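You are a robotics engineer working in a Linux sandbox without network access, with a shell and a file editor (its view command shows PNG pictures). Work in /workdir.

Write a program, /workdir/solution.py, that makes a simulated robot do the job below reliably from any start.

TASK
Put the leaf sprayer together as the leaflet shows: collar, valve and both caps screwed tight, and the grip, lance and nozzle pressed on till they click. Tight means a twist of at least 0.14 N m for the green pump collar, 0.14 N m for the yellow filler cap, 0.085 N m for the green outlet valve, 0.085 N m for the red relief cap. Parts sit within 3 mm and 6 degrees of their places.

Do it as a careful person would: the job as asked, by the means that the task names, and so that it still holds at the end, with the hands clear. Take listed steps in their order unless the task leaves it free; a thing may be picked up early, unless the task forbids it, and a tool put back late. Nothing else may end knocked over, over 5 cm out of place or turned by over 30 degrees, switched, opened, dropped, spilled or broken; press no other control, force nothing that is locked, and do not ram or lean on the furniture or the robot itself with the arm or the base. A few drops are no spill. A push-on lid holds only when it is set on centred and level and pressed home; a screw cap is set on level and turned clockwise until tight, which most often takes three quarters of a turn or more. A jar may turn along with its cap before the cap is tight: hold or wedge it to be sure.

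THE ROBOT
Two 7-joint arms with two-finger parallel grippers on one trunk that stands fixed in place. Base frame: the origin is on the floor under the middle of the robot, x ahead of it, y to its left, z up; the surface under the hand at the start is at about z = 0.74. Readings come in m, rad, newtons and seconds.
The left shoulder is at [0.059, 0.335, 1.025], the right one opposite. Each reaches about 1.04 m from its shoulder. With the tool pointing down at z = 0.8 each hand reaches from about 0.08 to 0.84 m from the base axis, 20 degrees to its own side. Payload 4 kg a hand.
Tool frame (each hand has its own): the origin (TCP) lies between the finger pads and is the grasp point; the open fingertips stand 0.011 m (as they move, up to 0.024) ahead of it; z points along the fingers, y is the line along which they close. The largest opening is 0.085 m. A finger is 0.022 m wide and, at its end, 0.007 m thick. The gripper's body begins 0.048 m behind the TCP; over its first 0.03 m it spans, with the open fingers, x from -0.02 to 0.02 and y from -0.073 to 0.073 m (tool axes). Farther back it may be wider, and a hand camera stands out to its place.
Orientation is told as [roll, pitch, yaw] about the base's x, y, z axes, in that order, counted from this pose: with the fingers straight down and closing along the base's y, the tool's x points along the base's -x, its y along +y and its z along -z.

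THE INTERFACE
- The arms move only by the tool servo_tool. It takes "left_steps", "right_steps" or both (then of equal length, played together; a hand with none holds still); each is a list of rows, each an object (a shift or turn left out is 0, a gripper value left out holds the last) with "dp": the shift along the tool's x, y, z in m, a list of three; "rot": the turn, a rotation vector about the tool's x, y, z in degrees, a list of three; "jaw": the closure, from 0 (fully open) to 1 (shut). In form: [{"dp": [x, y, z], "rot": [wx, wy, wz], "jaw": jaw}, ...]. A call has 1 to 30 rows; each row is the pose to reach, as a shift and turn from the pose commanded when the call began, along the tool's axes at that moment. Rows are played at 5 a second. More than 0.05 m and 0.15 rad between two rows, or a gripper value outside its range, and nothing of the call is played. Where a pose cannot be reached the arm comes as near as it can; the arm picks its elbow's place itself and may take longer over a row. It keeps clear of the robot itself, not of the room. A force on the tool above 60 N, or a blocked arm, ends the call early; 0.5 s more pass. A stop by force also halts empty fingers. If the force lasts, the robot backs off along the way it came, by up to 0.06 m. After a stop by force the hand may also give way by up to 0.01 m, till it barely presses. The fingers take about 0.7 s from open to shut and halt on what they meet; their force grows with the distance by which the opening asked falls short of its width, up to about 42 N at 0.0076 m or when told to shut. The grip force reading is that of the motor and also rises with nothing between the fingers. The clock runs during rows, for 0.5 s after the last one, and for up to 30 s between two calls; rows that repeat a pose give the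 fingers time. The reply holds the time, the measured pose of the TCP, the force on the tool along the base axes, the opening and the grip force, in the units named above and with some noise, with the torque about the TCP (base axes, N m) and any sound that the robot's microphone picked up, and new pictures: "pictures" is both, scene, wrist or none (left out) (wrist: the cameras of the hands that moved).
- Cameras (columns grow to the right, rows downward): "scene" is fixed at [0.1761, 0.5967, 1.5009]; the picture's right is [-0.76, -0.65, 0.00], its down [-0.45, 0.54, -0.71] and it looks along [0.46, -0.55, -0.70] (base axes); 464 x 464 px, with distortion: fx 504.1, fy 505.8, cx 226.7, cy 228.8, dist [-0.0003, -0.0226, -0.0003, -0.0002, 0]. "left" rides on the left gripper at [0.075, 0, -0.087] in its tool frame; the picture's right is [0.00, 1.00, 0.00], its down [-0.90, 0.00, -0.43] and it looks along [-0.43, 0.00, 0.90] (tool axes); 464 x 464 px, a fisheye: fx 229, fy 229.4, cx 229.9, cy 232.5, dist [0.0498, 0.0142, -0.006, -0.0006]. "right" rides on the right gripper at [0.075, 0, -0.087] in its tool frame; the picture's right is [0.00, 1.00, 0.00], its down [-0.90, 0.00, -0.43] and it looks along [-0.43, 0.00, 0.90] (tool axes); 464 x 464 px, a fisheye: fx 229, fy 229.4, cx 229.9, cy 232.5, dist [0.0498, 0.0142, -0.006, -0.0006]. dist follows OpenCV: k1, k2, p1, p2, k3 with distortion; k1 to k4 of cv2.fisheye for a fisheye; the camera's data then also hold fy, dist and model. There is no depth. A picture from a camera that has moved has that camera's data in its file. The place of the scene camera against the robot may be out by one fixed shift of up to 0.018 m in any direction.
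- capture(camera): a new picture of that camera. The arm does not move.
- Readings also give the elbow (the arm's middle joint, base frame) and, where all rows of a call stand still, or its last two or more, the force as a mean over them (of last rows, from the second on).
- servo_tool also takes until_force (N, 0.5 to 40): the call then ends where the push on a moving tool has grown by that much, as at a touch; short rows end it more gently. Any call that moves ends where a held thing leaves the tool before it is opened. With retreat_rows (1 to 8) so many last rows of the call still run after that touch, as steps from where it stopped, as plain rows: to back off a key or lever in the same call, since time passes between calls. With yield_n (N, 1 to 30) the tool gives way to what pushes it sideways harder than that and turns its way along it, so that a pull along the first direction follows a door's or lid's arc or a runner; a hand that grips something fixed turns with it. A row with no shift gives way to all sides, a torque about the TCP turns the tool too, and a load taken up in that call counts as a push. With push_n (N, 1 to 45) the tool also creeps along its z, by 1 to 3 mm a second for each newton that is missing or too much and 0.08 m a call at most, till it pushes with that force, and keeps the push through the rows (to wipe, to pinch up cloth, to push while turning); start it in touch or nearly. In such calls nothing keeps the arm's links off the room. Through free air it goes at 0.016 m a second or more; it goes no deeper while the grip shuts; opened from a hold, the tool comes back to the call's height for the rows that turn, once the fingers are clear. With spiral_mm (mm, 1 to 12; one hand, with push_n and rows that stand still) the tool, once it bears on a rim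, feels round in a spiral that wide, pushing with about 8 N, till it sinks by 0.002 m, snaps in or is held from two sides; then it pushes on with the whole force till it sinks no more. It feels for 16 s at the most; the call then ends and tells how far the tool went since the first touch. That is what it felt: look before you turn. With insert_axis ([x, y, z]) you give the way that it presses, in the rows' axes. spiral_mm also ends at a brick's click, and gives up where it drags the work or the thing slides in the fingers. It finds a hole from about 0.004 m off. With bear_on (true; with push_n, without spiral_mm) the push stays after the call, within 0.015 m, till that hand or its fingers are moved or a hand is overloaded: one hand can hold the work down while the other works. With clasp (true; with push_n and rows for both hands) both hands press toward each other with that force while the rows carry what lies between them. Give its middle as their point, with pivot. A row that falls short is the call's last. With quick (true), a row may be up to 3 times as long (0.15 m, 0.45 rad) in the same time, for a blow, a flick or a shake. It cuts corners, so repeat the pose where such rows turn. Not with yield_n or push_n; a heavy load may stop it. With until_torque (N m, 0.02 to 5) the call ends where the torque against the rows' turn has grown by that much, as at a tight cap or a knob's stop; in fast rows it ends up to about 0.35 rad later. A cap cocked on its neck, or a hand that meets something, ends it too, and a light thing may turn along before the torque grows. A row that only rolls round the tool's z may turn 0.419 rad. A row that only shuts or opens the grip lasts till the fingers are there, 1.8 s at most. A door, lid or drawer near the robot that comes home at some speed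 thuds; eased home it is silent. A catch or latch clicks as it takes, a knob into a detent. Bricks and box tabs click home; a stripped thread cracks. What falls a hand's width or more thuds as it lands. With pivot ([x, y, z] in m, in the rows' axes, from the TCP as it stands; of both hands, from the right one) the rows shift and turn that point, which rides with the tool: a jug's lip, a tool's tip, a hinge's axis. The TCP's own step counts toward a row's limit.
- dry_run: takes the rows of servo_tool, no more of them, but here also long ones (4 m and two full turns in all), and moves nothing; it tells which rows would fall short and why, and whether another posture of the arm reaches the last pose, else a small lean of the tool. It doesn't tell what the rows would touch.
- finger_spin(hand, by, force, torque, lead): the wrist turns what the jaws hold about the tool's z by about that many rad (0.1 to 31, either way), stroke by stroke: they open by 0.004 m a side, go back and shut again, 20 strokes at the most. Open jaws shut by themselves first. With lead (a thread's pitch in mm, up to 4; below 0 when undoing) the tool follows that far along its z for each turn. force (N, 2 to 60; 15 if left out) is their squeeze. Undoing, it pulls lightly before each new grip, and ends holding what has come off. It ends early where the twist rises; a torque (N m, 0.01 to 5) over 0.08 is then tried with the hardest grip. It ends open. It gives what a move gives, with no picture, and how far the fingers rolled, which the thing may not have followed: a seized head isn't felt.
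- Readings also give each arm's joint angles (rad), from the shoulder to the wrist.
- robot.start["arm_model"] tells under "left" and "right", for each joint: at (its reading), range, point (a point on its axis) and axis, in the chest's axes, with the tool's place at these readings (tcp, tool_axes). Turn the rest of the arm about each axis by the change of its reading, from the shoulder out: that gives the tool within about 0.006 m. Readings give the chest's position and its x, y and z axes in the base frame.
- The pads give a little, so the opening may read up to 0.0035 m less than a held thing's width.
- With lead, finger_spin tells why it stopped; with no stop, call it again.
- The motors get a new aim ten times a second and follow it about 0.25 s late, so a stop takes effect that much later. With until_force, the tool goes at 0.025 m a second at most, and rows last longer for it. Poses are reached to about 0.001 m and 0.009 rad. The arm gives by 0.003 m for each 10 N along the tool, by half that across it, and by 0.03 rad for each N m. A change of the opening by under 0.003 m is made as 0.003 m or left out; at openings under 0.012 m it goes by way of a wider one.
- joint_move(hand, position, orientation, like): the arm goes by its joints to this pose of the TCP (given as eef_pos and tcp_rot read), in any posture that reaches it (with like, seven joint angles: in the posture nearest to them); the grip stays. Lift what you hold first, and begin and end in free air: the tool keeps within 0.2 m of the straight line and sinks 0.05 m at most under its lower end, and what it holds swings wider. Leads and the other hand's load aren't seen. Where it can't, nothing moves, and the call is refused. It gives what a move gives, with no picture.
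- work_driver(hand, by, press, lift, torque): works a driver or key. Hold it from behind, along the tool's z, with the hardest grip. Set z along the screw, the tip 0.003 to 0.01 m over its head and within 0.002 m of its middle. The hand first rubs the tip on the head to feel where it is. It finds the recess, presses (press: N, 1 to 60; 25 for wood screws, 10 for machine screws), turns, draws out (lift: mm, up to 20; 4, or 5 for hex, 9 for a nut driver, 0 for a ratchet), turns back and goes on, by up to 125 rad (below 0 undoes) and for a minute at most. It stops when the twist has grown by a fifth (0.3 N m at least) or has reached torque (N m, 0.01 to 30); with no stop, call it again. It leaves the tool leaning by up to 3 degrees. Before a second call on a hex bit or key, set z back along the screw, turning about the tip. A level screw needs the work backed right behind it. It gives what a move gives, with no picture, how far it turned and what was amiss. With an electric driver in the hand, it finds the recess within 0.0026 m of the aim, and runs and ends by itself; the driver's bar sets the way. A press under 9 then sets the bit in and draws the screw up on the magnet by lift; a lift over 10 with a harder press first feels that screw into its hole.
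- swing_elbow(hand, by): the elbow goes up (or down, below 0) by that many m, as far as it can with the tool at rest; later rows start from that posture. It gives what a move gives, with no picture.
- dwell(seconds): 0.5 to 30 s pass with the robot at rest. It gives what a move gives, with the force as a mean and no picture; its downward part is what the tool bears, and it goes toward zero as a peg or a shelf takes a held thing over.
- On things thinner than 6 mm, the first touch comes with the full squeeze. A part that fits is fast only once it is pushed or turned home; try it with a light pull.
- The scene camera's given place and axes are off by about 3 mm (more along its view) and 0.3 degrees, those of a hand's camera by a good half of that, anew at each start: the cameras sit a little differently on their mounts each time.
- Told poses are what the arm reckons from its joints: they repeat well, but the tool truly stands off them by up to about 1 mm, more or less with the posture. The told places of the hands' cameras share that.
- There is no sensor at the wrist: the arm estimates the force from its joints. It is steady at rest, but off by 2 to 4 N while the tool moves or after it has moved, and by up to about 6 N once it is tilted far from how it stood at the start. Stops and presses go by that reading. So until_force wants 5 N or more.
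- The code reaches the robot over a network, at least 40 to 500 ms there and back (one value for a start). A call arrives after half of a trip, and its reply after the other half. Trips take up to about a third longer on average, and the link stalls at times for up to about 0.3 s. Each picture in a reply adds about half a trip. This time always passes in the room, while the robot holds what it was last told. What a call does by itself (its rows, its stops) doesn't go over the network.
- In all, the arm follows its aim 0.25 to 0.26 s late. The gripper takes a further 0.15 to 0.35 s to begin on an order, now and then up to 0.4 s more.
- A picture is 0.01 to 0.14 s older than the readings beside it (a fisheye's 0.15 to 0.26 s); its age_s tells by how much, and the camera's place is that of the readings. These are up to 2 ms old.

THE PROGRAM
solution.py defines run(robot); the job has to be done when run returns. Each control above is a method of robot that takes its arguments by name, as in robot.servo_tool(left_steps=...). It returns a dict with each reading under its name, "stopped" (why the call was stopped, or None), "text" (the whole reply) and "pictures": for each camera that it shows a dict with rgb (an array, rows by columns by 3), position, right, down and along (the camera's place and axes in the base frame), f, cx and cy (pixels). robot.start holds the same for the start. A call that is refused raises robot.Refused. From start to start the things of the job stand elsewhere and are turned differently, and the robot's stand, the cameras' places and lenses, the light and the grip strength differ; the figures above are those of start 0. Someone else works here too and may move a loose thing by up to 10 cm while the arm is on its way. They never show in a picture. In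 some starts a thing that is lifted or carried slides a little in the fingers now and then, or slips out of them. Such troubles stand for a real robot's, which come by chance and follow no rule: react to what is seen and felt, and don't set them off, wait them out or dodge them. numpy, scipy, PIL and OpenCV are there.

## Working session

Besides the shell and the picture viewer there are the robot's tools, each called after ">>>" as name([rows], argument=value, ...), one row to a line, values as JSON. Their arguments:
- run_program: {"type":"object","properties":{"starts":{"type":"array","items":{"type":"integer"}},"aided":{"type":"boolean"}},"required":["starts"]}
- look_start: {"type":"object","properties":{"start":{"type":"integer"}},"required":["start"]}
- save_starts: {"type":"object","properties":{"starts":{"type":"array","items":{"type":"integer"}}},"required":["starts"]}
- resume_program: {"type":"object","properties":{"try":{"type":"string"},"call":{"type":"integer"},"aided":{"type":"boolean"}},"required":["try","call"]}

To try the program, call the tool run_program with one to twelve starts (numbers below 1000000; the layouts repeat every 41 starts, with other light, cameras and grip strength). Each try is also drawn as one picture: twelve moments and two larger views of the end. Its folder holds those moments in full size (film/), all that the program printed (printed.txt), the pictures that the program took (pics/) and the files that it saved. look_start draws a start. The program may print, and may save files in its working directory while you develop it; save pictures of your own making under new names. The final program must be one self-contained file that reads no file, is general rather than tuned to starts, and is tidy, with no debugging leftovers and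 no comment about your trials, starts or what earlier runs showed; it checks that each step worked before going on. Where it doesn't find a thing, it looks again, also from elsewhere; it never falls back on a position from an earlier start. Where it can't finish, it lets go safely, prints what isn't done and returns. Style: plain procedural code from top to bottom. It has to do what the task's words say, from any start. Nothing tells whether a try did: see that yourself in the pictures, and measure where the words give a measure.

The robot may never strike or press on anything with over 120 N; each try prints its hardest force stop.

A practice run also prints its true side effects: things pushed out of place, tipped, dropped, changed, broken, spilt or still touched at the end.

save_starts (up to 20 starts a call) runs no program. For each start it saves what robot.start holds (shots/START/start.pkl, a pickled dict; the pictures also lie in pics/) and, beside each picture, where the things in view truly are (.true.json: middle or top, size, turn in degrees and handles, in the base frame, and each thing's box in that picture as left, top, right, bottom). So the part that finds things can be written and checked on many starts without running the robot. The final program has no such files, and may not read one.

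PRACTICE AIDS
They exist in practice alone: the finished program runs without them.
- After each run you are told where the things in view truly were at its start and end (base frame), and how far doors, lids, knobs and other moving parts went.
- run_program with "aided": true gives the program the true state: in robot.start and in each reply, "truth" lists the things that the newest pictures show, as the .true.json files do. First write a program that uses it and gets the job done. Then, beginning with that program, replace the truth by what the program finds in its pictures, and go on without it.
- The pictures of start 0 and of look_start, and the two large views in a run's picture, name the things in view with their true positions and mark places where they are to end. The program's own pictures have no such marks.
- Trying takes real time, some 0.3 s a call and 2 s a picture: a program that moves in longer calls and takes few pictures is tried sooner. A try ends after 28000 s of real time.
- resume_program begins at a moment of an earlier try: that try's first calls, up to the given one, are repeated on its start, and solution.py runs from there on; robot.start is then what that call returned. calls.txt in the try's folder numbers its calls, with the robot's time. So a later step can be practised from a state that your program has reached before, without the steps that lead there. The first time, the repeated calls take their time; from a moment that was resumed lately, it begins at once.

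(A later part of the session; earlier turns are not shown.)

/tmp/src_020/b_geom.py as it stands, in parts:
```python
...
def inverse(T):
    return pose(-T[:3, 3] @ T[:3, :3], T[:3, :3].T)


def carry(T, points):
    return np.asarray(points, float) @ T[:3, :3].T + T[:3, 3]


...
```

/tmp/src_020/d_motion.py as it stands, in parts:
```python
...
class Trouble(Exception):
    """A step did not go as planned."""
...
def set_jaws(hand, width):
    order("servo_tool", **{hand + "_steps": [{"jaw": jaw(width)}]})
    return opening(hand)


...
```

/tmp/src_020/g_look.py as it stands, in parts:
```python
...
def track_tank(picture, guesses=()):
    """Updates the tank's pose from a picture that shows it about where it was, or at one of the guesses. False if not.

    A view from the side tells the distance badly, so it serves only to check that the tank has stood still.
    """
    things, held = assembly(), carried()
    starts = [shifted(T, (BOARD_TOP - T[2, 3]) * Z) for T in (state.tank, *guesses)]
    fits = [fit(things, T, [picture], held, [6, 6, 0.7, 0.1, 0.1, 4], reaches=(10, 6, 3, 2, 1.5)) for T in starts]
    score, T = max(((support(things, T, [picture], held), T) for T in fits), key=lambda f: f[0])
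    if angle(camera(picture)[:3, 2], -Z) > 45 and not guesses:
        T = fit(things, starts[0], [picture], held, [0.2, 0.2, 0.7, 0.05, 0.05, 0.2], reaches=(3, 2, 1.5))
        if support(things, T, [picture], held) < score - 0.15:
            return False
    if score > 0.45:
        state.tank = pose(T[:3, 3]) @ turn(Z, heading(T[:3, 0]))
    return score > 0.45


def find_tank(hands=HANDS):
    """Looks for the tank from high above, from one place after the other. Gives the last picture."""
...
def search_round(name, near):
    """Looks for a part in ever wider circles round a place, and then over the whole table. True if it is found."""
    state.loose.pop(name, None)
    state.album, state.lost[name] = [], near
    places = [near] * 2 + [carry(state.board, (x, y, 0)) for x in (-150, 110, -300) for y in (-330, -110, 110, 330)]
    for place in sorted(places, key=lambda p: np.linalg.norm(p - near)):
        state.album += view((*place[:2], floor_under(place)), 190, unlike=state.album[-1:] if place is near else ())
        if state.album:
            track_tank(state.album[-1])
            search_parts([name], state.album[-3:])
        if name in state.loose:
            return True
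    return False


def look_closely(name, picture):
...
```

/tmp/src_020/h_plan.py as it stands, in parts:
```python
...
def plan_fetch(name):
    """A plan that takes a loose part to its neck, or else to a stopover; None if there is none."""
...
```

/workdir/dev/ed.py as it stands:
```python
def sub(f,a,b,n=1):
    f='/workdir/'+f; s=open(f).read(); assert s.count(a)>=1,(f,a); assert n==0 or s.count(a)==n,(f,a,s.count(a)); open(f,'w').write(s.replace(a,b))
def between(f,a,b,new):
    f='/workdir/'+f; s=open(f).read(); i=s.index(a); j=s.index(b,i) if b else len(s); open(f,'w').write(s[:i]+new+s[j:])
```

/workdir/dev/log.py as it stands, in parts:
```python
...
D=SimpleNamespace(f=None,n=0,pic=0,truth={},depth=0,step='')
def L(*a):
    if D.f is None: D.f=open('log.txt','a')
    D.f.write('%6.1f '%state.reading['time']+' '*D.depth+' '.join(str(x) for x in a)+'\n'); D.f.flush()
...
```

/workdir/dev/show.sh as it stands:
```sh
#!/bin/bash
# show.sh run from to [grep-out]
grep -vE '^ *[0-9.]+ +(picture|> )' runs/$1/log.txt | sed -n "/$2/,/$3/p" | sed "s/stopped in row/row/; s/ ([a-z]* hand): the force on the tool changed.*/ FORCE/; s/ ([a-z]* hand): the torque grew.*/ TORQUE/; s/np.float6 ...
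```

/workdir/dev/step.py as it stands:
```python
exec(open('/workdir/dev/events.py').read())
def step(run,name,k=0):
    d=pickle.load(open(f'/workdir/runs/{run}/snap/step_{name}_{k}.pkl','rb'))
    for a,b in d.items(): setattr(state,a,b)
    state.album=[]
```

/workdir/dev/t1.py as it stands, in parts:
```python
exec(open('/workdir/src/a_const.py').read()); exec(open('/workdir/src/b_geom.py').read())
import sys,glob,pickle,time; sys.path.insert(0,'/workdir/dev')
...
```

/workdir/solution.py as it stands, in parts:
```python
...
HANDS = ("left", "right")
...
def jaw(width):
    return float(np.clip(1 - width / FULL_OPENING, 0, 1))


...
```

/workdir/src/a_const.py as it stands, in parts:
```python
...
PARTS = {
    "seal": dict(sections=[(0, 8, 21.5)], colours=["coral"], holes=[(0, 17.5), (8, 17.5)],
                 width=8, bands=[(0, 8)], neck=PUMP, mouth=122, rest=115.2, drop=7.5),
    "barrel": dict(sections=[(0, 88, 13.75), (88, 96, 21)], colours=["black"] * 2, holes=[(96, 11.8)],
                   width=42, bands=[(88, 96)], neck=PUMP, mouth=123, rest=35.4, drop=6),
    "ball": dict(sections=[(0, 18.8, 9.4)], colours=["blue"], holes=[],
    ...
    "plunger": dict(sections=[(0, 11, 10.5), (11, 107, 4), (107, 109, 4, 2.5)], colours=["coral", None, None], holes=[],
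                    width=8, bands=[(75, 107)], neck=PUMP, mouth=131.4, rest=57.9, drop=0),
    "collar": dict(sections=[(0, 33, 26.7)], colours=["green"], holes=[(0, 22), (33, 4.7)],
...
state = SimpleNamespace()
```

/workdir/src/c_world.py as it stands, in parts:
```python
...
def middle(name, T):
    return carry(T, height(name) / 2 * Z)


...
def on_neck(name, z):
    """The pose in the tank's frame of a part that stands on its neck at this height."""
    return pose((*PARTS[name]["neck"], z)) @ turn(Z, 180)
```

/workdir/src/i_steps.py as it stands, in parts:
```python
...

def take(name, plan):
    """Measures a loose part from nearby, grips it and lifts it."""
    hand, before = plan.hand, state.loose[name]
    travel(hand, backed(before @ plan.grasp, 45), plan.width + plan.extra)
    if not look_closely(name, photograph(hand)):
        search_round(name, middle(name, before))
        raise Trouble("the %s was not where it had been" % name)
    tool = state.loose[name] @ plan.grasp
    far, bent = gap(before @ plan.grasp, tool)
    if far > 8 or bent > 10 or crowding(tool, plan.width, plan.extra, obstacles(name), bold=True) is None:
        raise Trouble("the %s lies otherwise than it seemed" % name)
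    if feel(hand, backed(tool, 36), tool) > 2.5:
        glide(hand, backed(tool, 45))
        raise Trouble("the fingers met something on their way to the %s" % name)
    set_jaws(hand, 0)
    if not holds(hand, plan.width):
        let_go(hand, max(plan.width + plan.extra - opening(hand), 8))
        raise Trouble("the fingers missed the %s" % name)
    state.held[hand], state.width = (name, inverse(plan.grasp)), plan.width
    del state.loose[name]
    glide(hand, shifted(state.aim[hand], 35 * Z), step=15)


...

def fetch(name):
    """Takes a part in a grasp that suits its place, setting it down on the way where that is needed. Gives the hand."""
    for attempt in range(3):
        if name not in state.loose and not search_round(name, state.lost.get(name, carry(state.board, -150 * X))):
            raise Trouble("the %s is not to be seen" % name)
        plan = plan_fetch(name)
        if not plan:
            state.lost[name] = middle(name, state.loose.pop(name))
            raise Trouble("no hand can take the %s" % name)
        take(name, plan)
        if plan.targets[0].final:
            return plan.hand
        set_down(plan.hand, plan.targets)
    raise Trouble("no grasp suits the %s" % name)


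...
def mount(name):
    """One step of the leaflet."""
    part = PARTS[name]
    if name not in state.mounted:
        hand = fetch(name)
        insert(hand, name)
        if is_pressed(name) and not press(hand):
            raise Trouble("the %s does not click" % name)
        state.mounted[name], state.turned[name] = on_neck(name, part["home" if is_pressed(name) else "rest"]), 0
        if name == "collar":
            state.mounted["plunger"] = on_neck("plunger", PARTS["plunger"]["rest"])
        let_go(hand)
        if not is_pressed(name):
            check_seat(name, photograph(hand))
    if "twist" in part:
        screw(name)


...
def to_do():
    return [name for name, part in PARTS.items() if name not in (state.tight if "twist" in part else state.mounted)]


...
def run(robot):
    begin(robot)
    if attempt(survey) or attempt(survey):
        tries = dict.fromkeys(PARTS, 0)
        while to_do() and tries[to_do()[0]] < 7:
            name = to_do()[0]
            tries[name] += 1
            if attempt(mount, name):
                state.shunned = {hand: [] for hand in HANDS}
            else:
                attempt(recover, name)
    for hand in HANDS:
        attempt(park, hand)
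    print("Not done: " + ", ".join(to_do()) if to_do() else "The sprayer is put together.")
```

```bash
cd /workdir && kill 7026 7027; for s in 2 3 5 8 13 15 17 20 26 32 34 36; do echo "== $s"; cat runs/020_start$s/printed.txt | cut -c1-120; done; dev/show.sh 020_start8 'MOUNT strainer' 'MOUNT red' | head -70
```

```text
== 2
Trouble: the plunger does not come to its seat
Trouble: the right hand was stopped on its way
Trouble: the lance has slipped
The sprayer is put together.
== 3
Trouble: the nozzle lies otherwise than it seemed
The sprayer is put together.
== 5
Trouble: the plunger does not come to its seat
Trouble: the poppet was not where it had been
The sprayer is put together.
== 8
Trouble: the strainer does not come to its seat
The sprayer is put together.
== 13
Trouble: the grip was not where it had been
Trouble: the valve was not where it had been
Trouble: the fingers missed the valve
Trouble: the valve was not where it had been
Trouble: the nozzle lies otherwise than it seemed
The sprayer is put together.
== 15
Trouble: no hand can take the poppet
Trouble: no hand can take the poppet
Trouble: no hand can take the poppet
Trouble: no hand can take the poppet
Trouble: no hand can take the poppet
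Trouble: no hand can take the poppet
Trouble: no hand can take the poppet
Not done: poppet, strainer, red cap, yellow cap, dip tube, valve, lance, filter, nozzle
== 17
The sprayer is put together.
== 20
Trouble: the valve has slipped
The sprayer is put together.
== 26
The sprayer is put together.
== 32
Trouble: the left hand was stopped on its way
Trouble: the fingers missed the collar
Trouble: the collar was not where it had been
Trouble: the nozzle lies otherwise than it seemed
The sprayer is put together.
== 34
Trouble: the collar was not where it had been
The sprayer is put together.
== 36
The sprayer is put together.
 325.9 === MOUNT strainer call 174
 325.9 plan_move right slant 41 lean 45 w 50+16 cpu 1.0
 332.7 #175 l 22 p [-154.6 600.5 251.2] sl 0 yaw -179.9 F [-0.8 -0.5 2.5] Tz 0.06 w 26.5 
 335.6 #176 r 11 p [104.9 -528.2 60.7] sl 41 yaw 174.5 F [1.4 -1.2 -0.4] Tz 0.19 w 66.4 
 335.6 look_closely True sup 0.46 err [1.1 0.2 0.8] tilt 83/83
 338.8 #178 r 11 uf7 p [114.6 -500.4 25.8] sl 40 yaw 173.2 F [2.5 -0.8 -2.5] Tz 0.41 w 66.4 
 340.7 #179 r 1 p [114.4 -500.8 26. ] sl 40 yaw 173.2 F [2.6 -1. -2.1] Tz 0.42 w 50.0 
 342.1 #180 r 4 p [114.4 -500.9 61.4] sl 40 yaw 173.2 F [2. -0.5 -1.4] Tz 0.33 w 50.0 
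 348.5 #181 r 26 p [-4.4 -54.5 192.9] sl 45 yaw -145.9 F [1.2 -1.5 -0.8] Tz 0.23 w 50.0 
 348.5 look_in_hand sup 0.59 moved [-1.7 -0.8 2.4] [-0. 6.3 0. ] err [3. -2.1 -3.1] tilt 6/2 | before err [0.3 0.3 0.1] tilt 0/2
 349.7 #183 r 2 p [-5.3 -55.7 197.1] sl 39 yaw -146.0 F [1.8 -1.9 -1.7] Tz 0.25 w 50.0 
 349.7 look_in_hand sup 0.53 moved [-0.1 -0.1 0.1] [-0. -0. -0.] err [2.8 -2.2 -3.9] tilt 0/7 | before err [2.7 -2.3 -3.8] tilt 0/7
 349.7 track_tank True sup 0.76 at [607.2 -47.1 748.5] -3.8 err [1.9 -0.6 -0.1] -0.8
 352.6 #185 r 18 uf7 p [-4.5 -55.6 175.8] sl 39 yaw -146.0 F [0.1 -2. -0.6] Tz 0.25 w 50.0 STOP row 11 FORCE
 352.6 lower z 107.7
 354.0 #186 r 4 p [-4.3 -57.2 174.9] sl 39 yaw -146.1 F [0.7 -1.5 2.8] Tz 0.25 w 50.0 
 355.4 #187 r 4 p [-3.8 -56. 174.9] sl 39 yaw -146.2 F [0. -3.9 4.3] Tz 0.29 w 50.0 
 356.8 #188 r 4 p [-5.9 -56.1 175. ] sl 39 yaw -146.0 F [1.9 -1.9 3.7] Tz 0.23 w 50.0 
 358.1 #189 r 4 p [-4. -58.7 173.1] sl 39 yaw -146.1 F [0.6 -2.8 2.5] Tz 0.32 w 50.0 
 358.1 feel_for_hole [-0.4 -2.3 -0. ]
 359.6 #190 r 9 uf7 p [-2.7 -60.3 171.4] sl 39 yaw -146.2 F [-0.6 -2.7 0.3] Tz 0.38 w 50.0 STOP row 3 FORCE
 359.6 lower z 103.4
 361.0 #191 r 4 p [-1. -63.3 167.9] sl 39 yaw -146.2 F [0.8 -0.7 2.2] Tz 0.25 w 50.0 
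 361.0 feel_for_hole [-0.5 -0.7 -0. ]
 362.1 #192 r 8 uf7 p [-0.9 -63.8 167.4] sl 39 yaw -146.2 F [0.8 -1.7 1.9] Tz 0.29 w 50.0 STOP row 3 FORCE
 362.1 lower z 99.4
 363.1 #193 r 2 p [-1.5 -63.9 188.7] sl 39 yaw -146.3 F [0.6 -1.1 -0.1] Tz 0.18 w 50.0 
 364.1 #194 r 2 p [-4.1 -55.9 197.1] sl 39 yaw -147.0 F [1. -1.4 0.1] Tz 0.12 w 50.0 
 364.1 look_in_hand sup 0.49 moved [-0.3 0.4 0.1] [-0. -0. -0.] err [4. -5.2 -4.7] tilt 0/19 | before err [4.5 -5.1 -4.5] tilt 0/19
 364.1 track_tank True sup 0.78 at [603. -45.7 748.4] -4.4 err [0.3 -0.1 -0.2] -0.4
 367.4 #196 r 19 uf7 p [-3.8 -56.3 175.4] sl 39 yaw -147.1 F [1. -2.7 1. ] Tz 0.21 w 50.0 STOP row 12 FORCE
 367.4 lower z 107.0
 368.8 #197 r 4 p [-2.5 -56.9 174.8] sl 38 yaw -147.0 F [0.1 -1.9 6.3] Tz 0.15 w 50.0 
 370.1 #198 r 4 p [-2.3 -56.1 174.7] sl 39 yaw -147.1 F [0.1 -4. 5.8] Tz 0.10 w 50.0 
 371.5 #199 r 4 p [-4.3 -56.2 174.9] sl 39 yaw -147.1 F [3.6 -0.9 5.5] Tz 0.10 w 50.0 
 372.9 #200 r 4 p [-3. -57.3 174.2] sl 38 yaw -147.1 F [2. -0.4 4.1] Tz 0.10 w 50.0 
 374.2 #201 r 4 p [-1.3 -56.8 173.8] sl 39 yaw -147.1 F [0.1 -3.2 4.5] Tz 0.11 w 50.0 
 375.6 #202 r 4 p [-1.9 -54.7 173.8] sl 39 yaw -147.2 F [2.2 -4. 4.4] Tz 0.09 w 50.0 
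 377.1 #203 r 4 p [-4.3 -54.3 173.7] sl 39 yaw -147.2 F [3.4 -2.9 4.6] Tz 0.19 w 50.0 
 378.1 #204 r 1 p [-3.2 -55.5 175.1] sl 39 yaw -147.1 F [0.9 -1.7 -0.6] Tz 0.16 w 50.0 
 378.1 feel_for_hole None
 379.0 #205 r 2 p [-3.4 -56.1 189.2] sl 39 yaw -147.2 F [0.5 -1.8 -1. ] Tz 0.01 w 50.0 
 380.1 #206 r 2 p [-3.7 -55.9 197.2] sl 39 yaw -147.7 F [0.3 -1.7 -1.3] Tz 0.11 w 50.0 
 380.1 look_in_hand sup 0.44 moved [-0.3 -0.2 2.8] [-0.2 -13.1 0.1] err [2.8 -3.4 -7.5] tilt 13/26 | before err [5.5 -8. -6.7] tilt 0/26
 382.1 #208 r 6 p [-9.1 -56.7 196.9] sl 52 yaw -117.4 F [1.4 -3.1 0.9] Tz 0.32 w 50.0 
 382.1 look_in_hand sup 0.54 moved [-0. 0.4 0. ] [-0. -0. -0.] err [5. -2. -5.5] tilt 0/13 | before err [5.2 -1.7 -5.5] tilt 0/13
 382.1 track_tank True sup 0.67 at [601.1 -41.5 748.6] -6.1 err [-0.1 -0.9 0. ] -1.1
 385.3 #210 r 19 uf7 p [-9.7 -56. 173.7] sl 52 yaw -117.5 F [2.5 -3.5 0. ] Tz 0.39 w 50.0 STOP row 12 FORCE
 385.3 lower z 105.9
 386.7 #211 r 4 p [-9.1 -56.3 173.1] sl 52 yaw -117.5 F [3. -2.4 6.1] Tz 0.44 w 50.0 
 388.1 #212 r 4 p [-8.8 -56.1 172.9] sl 52 yaw -117.7 F [2.8 -5. 7. ] Tz 0.46 w 50.0 
 389.5 #213 r 4 p [-11. -55.9 173.1] sl 52 yaw -117.6 F [3.9 -3.1 8. ] Tz 0.38 w 50.0 
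 390.9 #214 r 4 p [-9.7 -56.6 172.5] sl 52 yaw -117.5 F [4.4 -1.7 6.2] Tz 0.38 w 50.0 
 392.3 #215 r 4 p [-7.3 -57. 171.9] sl 52 yaw -117.7 F [2.5 -4.7 4.6] Tz 0.45 w 50.0 
 393.6 #216 r 4 p [-8.8 -55.2 171.9] sl 52 yaw -117.8 F [3.8 -5.6 4.2] Tz 0.35 w 50.0 
 395.0 #217 r 4 p [-12.4 -54.3 171.9] sl 52 yaw -117.6 F [4.1 -2.4 3.6] Tz 0.24 w 50.0 
 395.8 #218 r 1 p [-9.4 -55.7 173.6] sl 52 yaw -117.6 F [1.5 -2.3 -1.2] Tz 0.31 w 50.0 
 395.8 feel_for_hole None
 396.8 #219 r 2 p [-9.9 -55.9 188.7] sl 52 yaw -117.6 F [2. -2.3 -0.4] Tz 0.30 w 50.0 
 396.8 TROUBLE in insert the strainer does not come to its seat
 400.2 #220 r 13 p [-224.8 119.3 99.9] sl 52 yaw -97.9 F [0.1 -1.9 1.1] Tz 0.39 w 50.0 
 402.8 #221 r 10 uf7 p [-225.4 119.6 59.5] sl 52 yaw -97.8 F [0.8 -3. -0.1] Tz 0.51 w 50.0 
 404.3 #222 r 1 p [-225.4 119.5 59.5] sl 52 yaw -97.9 F [0.8 -2.9 0. ] Tz 0.50 w 58.0 
 405.7 #223 r 4 p [-260.9 120.3 87.3] sl 52 yaw -97.9 F [1.6 -1.8 -0.6] Tz 0.15 w 58.0 
 410.3 #224 r 18 p [-11. 14.6 224.9] sl 0 yaw -150.0 F [0.9 0.8 -1.2] Tz 0.12 w 58.0 
 410.3 track_tank True sup 0.78 at [595.3 -37.6 748.6] -6.6 err [0.7 0. -0. ] -0.6
 410.3 === MOUNT strainer call 225
 413.2 #226 r 10 p [-225.3 125.2 181.8] sl 0 yaw -130.3 F [1. -0.8 -0.3] Tz 0.21 w 58.0 
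 413.2 track_tank True sup 0.69 at [595.3 -38.1 748.6] -6.4 err [0.6 -0.5 -0. ] -0.4
 413.2 search_parts missing []
```

```bash
cd /workdir && python dev/pics.py "020_start8:look_in_hand sup 0.59 moved .-1.7" "020_start8:look_in_hand sup 0.53 moved .-0.1 -0.1 0.1" 2>&1 | tail -3; cat dev/events.py | head -60; cat dev/snap.py
```

```text
020_start8 59 348.5  look_in_hand sup 0.59 moved [-1.7 -0.8  2.4] [-0.   6.3  0. ] err [ 3.  -2.1 -3.1] tilt 6/2 | before err [0.3 0.3 0.1] tilt 0/2
"""Replays logged looks: yields (run, kind, picture, album) with the state as it was."""
import sys,re; sys.path.insert(0,'/workdir/dev')
exec(open('/workdir/dev/snap.py').read()); from mont import mont
np.set_printoptions(suppress=True,precision=1,linewidth=190)
@functools.lru_cache(40)
def pic(run,k):
    d=pickle.load(open(f'/workdir/runs/{run}/snap/{k:03d}.pkl','rb')); p=SimpleNamespace(**d['picture']); p.rgb=np.float32(p.rgb); return p
def events(pattern,kinds):
    for f in sorted(glob.glob(f'/workdir/runs/{pattern}/log.txt')):
        run=f.split('/')[-2]; album=[]; k=0; survey=True; fresh=False
        for l in open(f):
            m=re.search(r'picture (\d+)',l)
            if m:
                k=int(m[1])
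                if survey and k>2: album.append(k)
            elif 'MOUNT' in l: survey=False
            elif '> search_round' in l: album=[]
            elif '> set_down' in l: fresh=True
            elif 'search_parts' in l and not survey: album.append(k)
            kind=l.split()[1] if len(l.split())>1 else ''
            if kind=='look_closely' and fresh: album=[]; fresh=False
            if kind in kinds:
                p=snap(run,k); state.album=[pic(run,j) for j in album]; p.line=l.strip(); p.k=k; p.run=run[4:]; yield p
            if kind=='look_closely': album.append(k)
def ttank(p):
    t=p.truth.get('sprayer tank')
    return t and pose([t['centre'][0]*1000,t['centre'][1]*1000,BOARD_TOP])@turn(Z,t['yaw']+90)@pose((0,25.5,0))
exec(open('/workdir/dev/vt.py').read())
def snap(run,k):
    d=pickle.load(open(f'/workdir/runs/{run}/snap/{k:03d}.pkl','rb'))
    for a,b in d.items():
        if a not in('picture','truth','step'): setattr(state,a,b)
    p=SimpleNamespace(**d['picture']); p.rgb=np.float32(p.rgb); p.truth=d['truth']; p.step=d['step']; state.album=[]; return p
```

View /tmp/m.png

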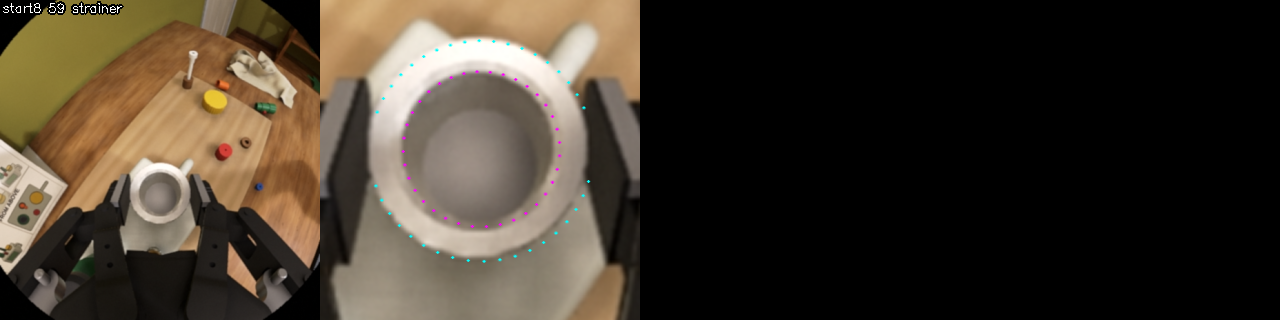

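```bash
cd /workdir && grep -n -B8 -A22 "TROUBLE in travel" runs/020_start2/log.txt | grep -vE 'picture' | cut -c1-220 | sed 's/  */ /g' | head -40; echo; grep -n -B9 -A5 "has slipped" runs/020_start2/log.txt | cut -c1-200| sed 's/  */ /g' | head -20
```

```text
660- 730.5 #390 servo r 12 p [ 151.2 -331.6 164.4] sl 16 yaw -64.4 F [ 0.6 0.7 -3.4] Tz -0.04 w 34.9 q [0.8 0.2 1. 0.7] 
662- 730.5 look_closely True sup 0.91 err [ 0.4 1.4 -0.4] tilt 0/0 cpu 0.1
663- 734.0 #392 servo r 12 {'until_force': 7} p [ 161.2 -323.9 120.5] sl 16 yaw -64.4 F [ 0.4 0.6 -3.8] Tz 0.02 w 34.9 q [0.9 0.2 1. 0.7] 
664- 735.2 #393 servo r 1 p [ 161. -323.8 120.2] sl 16 yaw -64.4 F [ 0.3 0.8 -4.2] Tz 0.02 w 17.9 q [0.9 0.2 1. 0.7] 
665- 736.7 #394 servo r 4 p [ 161.1 -324. 155.2] sl 16 yaw -64.4 F [-0.1 0.7 -4.7] Tz -0.15 w 17.9 q [0.9 0.3 1. 0.7] 
666- 736.7 > insert right dip tube
667- 739.1 #395 servo r 14 p [ 111.7 -144.8 272.7] sl 16 yaw -43.4 F [ 0. 1.4 -4. ] Tz -0.07 w 0.0 q [0.9 0.2 1.4 0.6] HEARD thud STOP stopped in row 8 (right hand): the held thing left the tool; the commanded pose 
668: 739.1 TROUBLE in travel the right hand was stopped on its way
669- 739.1 TROUBLE in insert the right hand was stopped on its way
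670- 739.1 > recover dip tube
671- 739.1 > put_away right
672- 740.4 #396 servo r 1 p [ 111.9 -145.3 273. ] sl 16 yaw -43.3 F [ 0.2 1.8 -4.5] Tz -0.11 w 8.0 q [0.9 0.2 1.4 0.6] 
673- 741.9 #397 servo r 4 p [ 104.7 -155. 316.3] sl 16 yaw -43.3 F [ 0.6 2.2 -3.6] Tz 0.00 w 8.0 q [0.9 0.2 1.6 0.6] 
674- 741.9 > relocate_tank
675- 744.0 #398 servo r 6 p [-16. -34.2 219.6] sl 12 yaw -10.4 F [-1.6 1.9 -4.7] Tz -0.22 w 8.0 q [0.8 0.1 1.2 0.9] 
677- 744.0 track_tank True sup 0.83 at [657.1 47.7 748.4] -10.9 err [-0.7 1.6 -0.2] 0.1 cpu 0.1
678- 744.0 === MOUNT dip tube call 399
679- 744.0 > search_round dip tube
680- 746.2 #400 servo r 6 p [ 75. -176.5 183.2] sl 12 yaw -30.8 F [-1.3 1. -4. ] Tz -0.25 w 8.0 q [0.8 0.2 1.1 0.9] 
682- 746.2 track_tank True sup 0.81 at [657.1 47.7 748.3] -10.6 err [-0.8 1.7 -0.3] 0.4 cpu 0.1
683- 746.2 search_parts missing [] cpu 0.3
684- 746.2 plan_move None cpu 1.7
685- 746.2 plan_move None cpu 2.1
686- 746.2 plan_move right slant 33 lean 120 w 19+16 cpu 3.4
687- 746.2 > take dip tube
688- 756.7 #402 servo r 9 p [ 114.6 -136.4 67.7] sl 33 yaw -0.7 F [ 1.3 1.3 -3.5] Tz 0.05 w 34.9 q [ 1.2 -0.2 1.2 1.6] 
690- 756.7 look_closely True sup 0.83 err [-0.7 2.6 -0.1] tilt 87/87 cpu 0.1

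898- 972.8 #524 servo l 15 p [-13.5 343.8 144.8] sl 8 yaw -77.9 F [-1. 0.6 1.2] Tz 0.23 w 30.4 q [ 0.9 -0.1 1.1 -0.2] 
899- 972.8 picture 146
900- 972.8 look_closely True sup 0.81 err [-0.3 -0.8 0.1] tilt 0/0 cpu 0.1
901- 976.0 #526 servo l 11 {'until_force': 7} p [ -8.4 346.6 99.8] sl 8 yaw -78.4 F [-0.4 -1.5 2. ] Tz 0.23 w 30.4 q [ 0.9 -0.1 1. -0.2] 
902- 977.3 #527 servo l 1 p [ -8.4 346.6 100.1] sl 8 yaw -78.4 F [-0.5 -1.5 2. ] Tz 0.23 w 15.7 q [ 0.9 -0.1 1. -0.2] 
903- 978.5 #528 servo l 4 p [ -8. 346.9 135.2] sl 8 yaw -78.4 F [ 0.5 2.4 -1.2] Tz 0.04 w 0.0 q [ 0.9 -0.1 1.1 -0.2] STOP stopped in row 4 (left hand): the held thing left the tool; the commande
904- 978.5 > insert left lance
905- 983.0 #529 servo l 17 p [ 33.5 1.2 273.9] sl 8 yaw -117.7 F [0.3 0.5 0.3] Tz 0.03 w 0.0 q [ 0.9 -0.2 1.6 0. ] 
906- 983.0 picture 147
907: 983.0 TROUBLE in insert the lance has slipped
908- 983.0 > recover lance
909- 983.0 > put_away left
910- 984.5 #531 servo l 1 p [ 33.4 1.2 273.8] sl 8 yaw -118.1 F [0.1 0.4 1.5] Tz 0.14 w 8.0 q [ 0.9 -0.2 1.6 0. ] 
911- 986.1 #532 servo l 4 p [ 26.8 2.8 319.4] sl 8 yaw -118.1 F [-0.5 -0.5 0.9] Tz 0.10 w 8.0 q [ 1. -0.2 1.8 0. ] 
912- 986.1 > relocate_tank
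```

```bash
cd /workdir && dev/show.sh 020_start13 'MOUNT valve' 'MOUNT lance' | grep -vE "tank_follows|track_tank" | head -50; grep -h -B4 "nozzle lies otherwise" runs/020_start{3,13,32}/log.txt | cut -c1-170 | sed 's/  */ /g' | grep -v picture
```

```text
 699.5 === MOUNT valve call 379
 699.5 plan_move right slant 3 lean 80 w 21+16
 703.4 #380 r 11 p [-88.6 -232.6 78.5] sl 3 yaw -70.4 F [-1.6 -0.2 0.9] Tz 0.15 w 37.2 
 703.4 look_closely False sup 0.13 err [54.5 19. 3.5] tilt 83/95
 705.5 #382 r 6 p [-126.3 -265.1 182.6] sl 0 yaw -49.9 F [-0.1 -0.5 -0.8] Tz 0.20 w 37.2 
 705.5 search_parts missing []
 705.5 TROUBLE in take the valve was not where it had been
 708.6 #384 r 9 p [-15.5 -9.5 224.8] sl 0 yaw -70.0 F [0. -1.8 1.5] Tz 0.09 w 37.2 
 708.6 look_at_seat True [-0.1 0. 0. ] tilt 0.1 sup 0.53 TRUE seat [-0.1 -0.1 15.4] tilt 0 relyaw 60
 708.6 === MOUNT valve call 385
 708.6 plan_move right slant 16 lean 90 w 21+16
 714.7 #386 r 22 p [-128.7 -263.4 164.8] sl 14 yaw 140.2 F [0.3 -1. 0.6] Tz 0.11 w 37.2 
 717.7 #387 r 11 p [-192.8 -306.9 66.9] sl 16 yaw 98.5 F [-0.3 -1.3 0.3] Tz 0.29 w 37.2 
 717.7 look_closely True sup 0.36 err [-0.9 4.3 1.1] tilt 95/95
 720.9 #389 r 12 uf7 p [-194. -291.5 23. ] sl 16 yaw 93.4 F [-0.3 -2.9 0.4] Tz 0.28 w 37.2 
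 722.1 #390 r 1 p [-193.8 -291.3 23.3] sl 16 yaw 93.5 F [0.5 -3.1 -0.7] Tz 0.24 w 29.6 
 723.1 #391 r 1 p [-193.8 -291.3 23.3] sl 16 yaw 93.5 F [0.7 -3.3 -1.2] Tz 0.27 w 38.0 
 724.5 #392 r 4 p [-194.1 -303.6 66.6] sl 16 yaw 93.5 F [-1.9 -0.9 0.8] Tz 0.07 w 38.0 
 724.5 TROUBLE in take the fingers missed the valve
 730.5 #393 r 26 p [-18.8 -53.1 214.3] sl 3 yaw -112.8 F [0.5 -1.5 -1.7] Tz 0.13 w 38.0 
 732.1 #394 r 5 p [-17.2 -4.2 224.5] sl 0 yaw -89.9 F [1.4 -2. -1.2] Tz 0.07 w 38.0 
 732.1 look_at_seat True [-0.1 0.1 0.3] tilt 0.2 sup 0.50 TRUE seat [-0.1 -0.1 15.4] tilt 0 relyaw 60
 732.1 === MOUNT valve call 395
 732.1 plan_move left slant 15 lean 80 w 21+16
 736.9 #396 r 16 p [-64.9 -489.8 252.4] sl 0 yaw -90.0 F [-0.1 -0.3 0.1] Tz 0.03 w 38.0 
 744.0 #397 l 30 p [-215.6 -283.4 104.9] sl 15 yaw 92.4 F [0. -0.5 -0.5] Tz 0.01 w 36.9 
 745.1 #398 l 2 p [-210.6 -288.8 66.6] sl 15 yaw 92.4 F [-0.4 -1.3 0.4] Tz -0.09 w 36.9 
 745.1 look_closely False sup 0.33 err [-1.9 2.3 1.1] tilt 95/95
 747.4 #400 l 7 p [-178.8 -237.8 178.8] sl 12 yaw 109.7 F [-1.7 -0.4 0.9] Tz -0.08 w 36.9 
 747.4 search_parts missing []
 747.4 TROUBLE in take the valve was not where it had been
 751.6 #402 l 14 p [-21.6 26.4 220.2] sl 12 yaw 170.4 F [-0.1 -0.3 -1.7] Tz -0.09 w 36.9 
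 751.6 look_at_seat True [-0.2 0.1 0.2] tilt 0.3 sup 0.53 TRUE seat [-0.1 -0.1 15.4] tilt 0 relyaw 60
 751.6 === MOUNT valve call 403
 751.6 plan_move right slant 27 lean 68 w 21+16
 757.1 #404 l 21 p [-340.4 594.6 252.6] sl 0 yaw 179.9 F [1.3 -2.1 -1.2] Tz -0.02 w 36.9 
 760.2 #405 r 12 p [-108.9 -255.7 63. ] sl 27 yaw -83.4 F [-1.5 1.9 1.8] Tz 0.32 w 38.0 
 760.2 look_closely True sup 0.62 err [-0. 2.4 1.1] tilt 95/95
 763.0 #407 r 10 uf7 p [-128.1 -262. 23.3] sl 27 yaw -82.9 F [-0.2 -0.3 3.7] Tz 0.03 w 38.0 
 764.2 #408 r 1 p [-126.7 -262.4 23.4] sl 27 yaw -82.9 F [-1.2 0.8 3.6] Tz 0.16 w 20.8 
 765.6 #409 r 4 p [-127.3 -261.9 58.3] sl 27 yaw -82.9 F [-1.9 -0.2 -0.3] Tz 0.04 w 20.8 
 772.3 #410 r 28 p [40.9 -17.8 203.7] sl 68 yaw 1.8 F [-0.2 1.3 -2.3] Tz 0.32 w 20.8 
 772.3 look_in_hand sup 0.57 moved [0. 0.1 0.1] [-0. 0.1 -0. ] err [-1.9 -1.7 0.5] tilt 0/2 | before err [-2. -1.8 0.5] tilt 0/2
 775.7 #412 r 12 uf7 p [41.3 -18.1 172.9] sl 68 yaw 1.9 F [1.5 -0.5 -0.2] Tz 0.49 w 20.3 STOP row 12 FORCE
 775.7 lower z 106.8
 777.1 #413 r 1 p [41.2 -18.1 172.8] sl 68 yaw 1.7 F [1.8 -0.6 -0.8] Tz 0.57 w 28.3 
 778.5 #414 r 4 p [51.9 -58.1 189.7] sl 68 yaw 1.7 F [1.3 0.3 -0.2] Tz 0.40 w 28.3 
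 778.5 look_at_seat True [0.1 -0.6 -0.7] tilt 1.1 sup 0.74 TRUE seat [1.6 1.4 105.9] tilt 0 relyaw -138
 778.5 plan_stroke right lean 4 yaw 470 span 160
 782.8 #416 r 15 p [37.1 -4.2 218. ] sl 4 yaw 5.9 F [-1. -0.9 0.2] Tz 0.11 w 28.3 
 865.3 #496 servo l 17 p [-333.2 481.9 251.8] sl 0 yaw -179.8 F [ 0.6 -2.5 -0.3] Tz -0.20 w 23.1 q [ 0.5 -0.3 1.3 2. ] 
 868.9 #497 servo r 13 p [ 76.8 -291.2 58.7] sl 45 yaw -25.3 F [-1. 2. 0.8] Tz 0.36 w 39.7 q [1.3 0.1 1.7 0.8] 
 868.9 look_closely True sup 0.67 err [-1.9 -2.4 -0.1] tilt 90/90 yaw 154/155 cpu 0.2
 868.9 TROUBLE in take the nozzle lies otherwise than it seemed
--
 946.7 > take nozzle
 952.8 #518 servo r 20 p [ 126.1 -338.3 59.3] sl 45 yaw 34.4 F [-2.3 -0.4 -0.4] Tz 0.34 w 40.0 q [0.9 0.5 0.4 1. ] 
 952.8 look_closely True sup 0.67 err [ 2. -0.6 -0.5] tilt 90/90 yaw -146/-146 cpu 0.2
 952.8 TROUBLE in take the nozzle lies otherwise than it seemed
--
1173.5 > take nozzle
1182.5 #498 servo r 29 p [ 25. -343.7 58.1] sl 45 yaw 173.2 F [-1.6 -1.8 -1. ] Tz -0.08 w 40.0 q [ 1.1 0. 1.4 -0.8] 
1182.5 look_closely True sup 0.71 err [-0.7 0.6 -0.3] tilt 90/90 yaw -8/-8 cpu 0.2
1182.5 TROUBLE in take the nozzle lies otherwise than it seemed
```

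```bash
cd /workdir && cat > /tmp/e1.py <<'EOF'
exec(open('/workdir/dev/ed.py').read())
f='src/i_steps.py'
sub(f,'''def take(name, plan):
    """Measures''','''def miss(name, words):
    """Notes that a part could not be taken where it seemed to lie, so that it is looked for again. Gives the trouble."""
    state.lost[name] = middle(name, state.loose.pop(name))
    state.misses[name].append(state.lost[name])
    return Trouble(words % name)


def take(name, plan):
    """Measures''')
sub(f,'''        search_round(name, middle(name, before))
        raise Trouble("the %s was not where it had been" % name)
''','''        raise miss(name, "the %s is not where it was")
''')
sub(f,'''        raise Trouble("the fingers met something on their way to the %s" % name)
    set_jaws(hand, 0)''','''        raise miss(name, "the fingers met something on their way to the %s")
    set_jaws(hand, 0)''')
sub(f,'''        raise Trouble("the fingers missed the %s" % name)
    state.held[hand], state.width = (name, inverse(plan.grasp)), plan.width
''','''        raise miss(name, "the fingers missed the %s")
    state.held[hand], state.width, state.misses[name] = (name, inverse(plan.grasp)), plan.width, []
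''')
between(f,'def fetch(name):','        take(name, plan)','''def locate(name):
    """Whether it is known where a loose part lies; it is searched for if need be."""
    return name in state.loose or search_round(name, state.lost.get(name, carry(state.board, -150 * X)))


def fetch(name):
    """Takes a part in a grasp that suits its place, setting it down on the way where that is needed. Gives the hand."""
    for attempt in range(3):
        if not locate(name):
            raise Trouble("the %s is not to be seen" % name)
        plan = plan_fetch(name)
        if not plan:
            raise miss(name, "no hand can take the %s")
''')
sub(f,'''    """One step of the leaflet."""
    part = PARTS[name]
''','''    """One step of the leaflet. A ball that is nowhere to be seen may be in the barrel: the plunger will feel that."""
    part = PARTS[name]
    if name == "ball" and not locate(name):
        state.mounted[name] = on_neck(name, part["rest"])
''')
sub(f,'tries[to_do()[0]] < 7','tries[to_do()[0]] < 9')
sub('src/g_look.py','''        if name in state.loose:
            return True
    return False
''','''        if name in state.loose:
            return True
    state.misses[name] = []
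    return False
''')
sub('src/g_look.py','''    return score > 0.4


def look_at_seat''','''    return score > 0.33


def look_at_seat''')
sub('src/a_const.py','mouth=131.4, rest=57.9, drop=0)','mouth=131.4, rest=57.9, drop=7)')
EOF
python /tmp/e1.py; cat /tmp/x/all19.txt; dev/show.sh 020_start32 'MOUNT collar' 'screw' | head -60
```

```text
019_start0 44s
019_start1 35s
019_start10 31s
019_start12 30s
 256.1 === MOUNT collar call 96
 256.1 plan_move left slant 3 lean 8 w 54+16
 262.0 #97 l 15 p [45.1 424.8 74.7] sl 3 yaw -0.8 F [0. 1. 2.] Tz -0.03 w 70.1 
 262.0 look_closely True sup 0.79 err [0.3 -0.9 -1.8] tilt 13/12
 266.2 #99 l 11 uf7 p [45.7 422.2 30.9] sl 5 yaw -0.7 F [0.8 1.3 1.6] Tz 0.08 w 70.1 
 268.5 #100 l 1 p [46. 422.1 31.1] sl 5 yaw -0.7 F [0.9 1.4 1.9] Tz 0.06 w 0.0 
 270.8 #101 l 1 p [46. 422. 31.1] sl 5 yaw -0.8 F [0.9 1.4 1.9] Tz 0.07 w 70.1 
 272.6 #102 l 4 p [44.8 426.2 76.2] sl 5 yaw -0.7 F [0.9 1.3 -1. ] Tz 0.01 w 70.1 
 272.6 TROUBLE in take the fingers missed the collar
 276.8 #103 l 15 p [-34.8 6.9 220.9] sl 12 yaw -70.5 F [0.6 1.4 -1.4] Tz 0.02 w 70.1 
 276.8 track_tank True sup 0.80 at [660.7 -100.2 747.9] -0.1 err [0.7 -0.7 -0.7] -0.1
 276.8 track_tank True sup 0.80 at [660.7 -100.2 747.9] -0.1 err [0.7 -0.7 -0.7] -0.1
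 281.4 #105 l 13 p [-26.2 48.3 213.5] sl 24 yaw 12.5 F [1.3 1.1 1.5] Tz -0.06 w 70.1 
 288.5 #107 l 23 p [-16.9 62.7 213.5] sl 24 yaw -143.6 F [0.5 1.2 0.6] Tz 0.01 w 70.1 
 292.9 #108 l 17 p [-12.2 71.9 213.5] sl 24 yaw 107.6 F [-0.7 1. -0.5] Tz 0.07 w 70.1 
 292.9 look_at_rod True sup 0.44 top [-10. 52.8 166.6] err [0.1 0.3 -0.6] tilt 6/6
 292.9 === MOUNT collar call 109
 292.9 plan_move left slant 5 lean 8 w 54+16
 298.2 #110 l 14 p [45.9 426.2 76.7] sl 5 yaw 179.3 F [0.1 1.4 1.7] Tz 0.01 w 70.1 
 298.2 look_closely False sup 0.03 err [1.3 -97.9 3.2] tilt 13/0
 301.2 #112 l 4 p [50.5 437.9 183.1] sl 0 yaw 170.0 F [0.2 2.2 -0.3] Tz -0.01 w 70.1 
 301.2 track_tank False sup 0.00 at [660.7 -100.2 747.9] -0.1
 301.2 search_parts missing []
 301.2 TROUBLE in take the collar was not where it had been
 305.8 #114 l 12 p [-15.7 31. 220.5] sl 12 yaw 170.5 F [0.6 1.8 1.9] Tz 0.08 w 70.1 
 305.8 track_tank True sup 0.81 at [660.7 -99.9 748. ] -0.1 err [0.7 -0.4 -0.6] -0.1
 305.8 track_tank True sup 0.81 at [660.7 -99.9 748. ] -0.1 err [0.7 -0.4 -0.6] -0.1
 310.2 #116 l 12 p [-10.7 65.8 214.7] sl 24 yaw 87.7 F [1.9 1.8 1.3] Tz -0.01 w 70.1 
 317.1 #118 l 23 p [-22.8 54.8 212.8] sl 24 yaw -115.5 F [1.6 2.2 1.1] Tz -0.15 w 70.1 
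 321.6 #119 l 17 p [-31.7 48.6 212.1] sl 24 yaw -8.3 F [1.4 2.3 -0.3] Tz -0.12 w 70.1 
 321.6 look_at_rod True sup 0.48 top [-9.8 52.3 166.8] err [0.1 0.5 -0.4] tilt 6/6
 321.6 === MOUNT collar call 120
 321.6 plan_move left slant 8 lean 8 w 54+16
 328.2 #121 l 20 p [46.3 509.1 72.4] sl 8 yaw -0.0 F [1.1 3.8 1.4] Tz -0.03 w 70.1 
 328.2 look_closely True sup 0.79 err [0.3 0.3 -0.5] tilt 0/0
 332.6 #123 l 12 uf7 p [45.8 515.5 28.1] sl 8 yaw -0.0 F [0.9 1.1 2.3] Tz -0.02 w 70.1 
 334.9 #124 l 1 p [46. 515.5 28.4] sl 8 yaw -0.0 F [0.9 1.2 2.2] Tz -0.03 w 53.1 
 336.7 #125 l 4 p [46. 515.9 63.5] sl 8 yaw -0.0 F [-0.2 1.7 0.3] Tz 0.02 w 53.1 
 342.0 #126 l 19 p [-1.8 57.7 219.9] sl 8 yaw -89.7 F [0.7 1.3 -0.6] Tz 0.02 w 53.1 
 342.0 look_in_hand sup 0.66 moved [0.1 -0.4 1.9] [0. 0. 0.] err [-0.4 0.2 -1.6] tilt 0/0 | before err [-0.8 -0.2 0.3] tilt 0/0
 342.0 track_tank True sup 0.79 at [661.1 -100. 748.1] -0.3 err [1.1 -0.5 -0.5] -0.3
 349.0 #128 l 29 uf7 p [-2.1 57.7 165.2] sl 8 yaw -89.7 F [1.6 0.2 0.4] Tz 0.09 w 53.1 STOP row 26 FORCE
 349.0 lower z 127.2
 350.9 #129 l 4 p [-1.8 57.4 161.2] sl 7 yaw -89.7 F [0.1 0.5 0.1] Tz -0.01 w 53.1 
 350.9 feel_for_hole [-0.5 -0.7 -0. ]
 353.0 #130 l 4 uf7 p [-2. 56.9 148.5] sl 8 yaw -89.6 F [0.1 1.8 2. ] Tz -0.03 w 53.1 STOP row 4 FORCE
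 353.0 lower z 110.5
 355.2 #131 l 1 p [-2. 56.9 148.6] sl 8 yaw -89.6 F [-0.5 2. 1.5] Tz -0.06 w 61.1 
 357.0 #132 l 4 p [-8.4 57.1 192.9] sl 8 yaw -89.6 F [0. 1.3 0.1] Tz -0.08 w 61.1 
 357.0 track_tank True sup 0.88 at [661.5 -100.9 747.9] -0.4 err [0.5 -0.4 -0.7] -0.4
 357.0 look_at_seat True [-0.1 -0.1 -0. ] tilt 0.1 sup 0.92 TRUE seat [1. -0.5 110.9] tilt 0 relyaw -55
 357.0 plan_stroke right lean 0 yaw 540 span 310
 363.7 #134 l 21 p [-185.2 660. 252.5] sl 0 yaw -90.1 F [2.3 1.6 0.8] Tz -0.06 w 61.1 
 370.1 #135 r 24 p [17.2 -27.7 227.1] sl 0 yaw 65.2 F [0.8 -0.5 -0.4] Tz 0.04 w 63.7 
 372.4 #136 r 6 p [1.6 57.3 187.4] sl 0 yaw 89.3 F [1. -1.4 0.5] Tz 0.02 w 63.7 
 372.4 track_tank True sup 0.82 at [660.9 -101.1 748.6] -0.1 err [-0.1 -0.6 -0. ] -0.1
 376.3 #138 r 10 uf7 p [0. 57.4 147.4] sl 0 yaw 89.8 F [0.1 -0.7 -0.1] Tz 0.31 w 63.7 
 378.4 #139 r 1 p [0.4 57.4 148.2] sl 0 yaw 90.2 F [1.5 -0.3 0.8] Tz 0.13 w 53.1 
 380.0 #140 r 3 p [0.3 57.5 148.1] sl 0 yaw 90.1 F [2.5 -0.7 12.1] Tz 0.15 w 53.1 
 384.1 #141 r 15 p [0.8 57.9 147.2] sl 0 yaw -19.7 F [2.7 0. 11.2] Tz 0.21 w 53.1 
```

```bash
cd /workdir && cat > dev/drop.py <<'EOF'

# ---- development: lets go of some parts in mid air to exercise the recovery
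_order=order
def order(control,**a):
    if not hasattr(D,'drops'):
        D.rng=np.random.default_rng(int(1e4*abs(state.reading['left_eef_pos'][0]+3*state.reading['right_eef_pos'][1]))+7); D.drops=[str(n) for n in D.rng.choice(list(PARTS),4,replace=False)]; L('DROPS',D.drops)
    for h in HANDS:
        rows=a.get(h+'_steps'); name=state.held.get(h,(None,))[0]
        if rows and name in D.drops and len(rows)>7 and len(a)==1:
            D.drops.remove(name); k=int(D.rng.integers(0,min(len(rows)-4,13))); rows=[dict(r) for r in rows[:k+4]]
            for r in rows[k:]: r['jaw']=jaw(state.width+10)
            _order(control,**{h+'_steps':rows}); r=_order(control,**{h+'_steps':[{'jaw':1}]}); L('DEV DROP',name); print('dropped',name)
            r['stopped']='DEV DROP'; return r
    return _order(control,**a)
EOF
sed -i 's/^    state.album=\[\]$/    state.album=[]; state.misses=getattr(state,"misses",{n:[] for n in PARTS})/' dev/step.py
cat src/[a-z]_*.py dev/log.py dev/drop.py > solution.py && python -c "import solution" && rm -rf /tmp/src_021 && cp -r src /tmp/src_021 && timeout 500 python dev/sim.py 4 2>&1 | tail -4; cat /tmp/x/all19.txt
```

```text
== start 4
The sprayer is put together.
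  tank [610.  -49.5] cpu 23 sim 631 jm 0 ['c:(0, 320)', 'r:(0, 100)', 'y:(0, 320)', 'v:(0, 310)']
019_start0 44s
019_start1 35s
019_start10 31s
019_start12 30s
019_start18 31s
019_start19 29s poppet [334.  15. -13.] 90/0 lance [0. 2. 0.] 180/0
```

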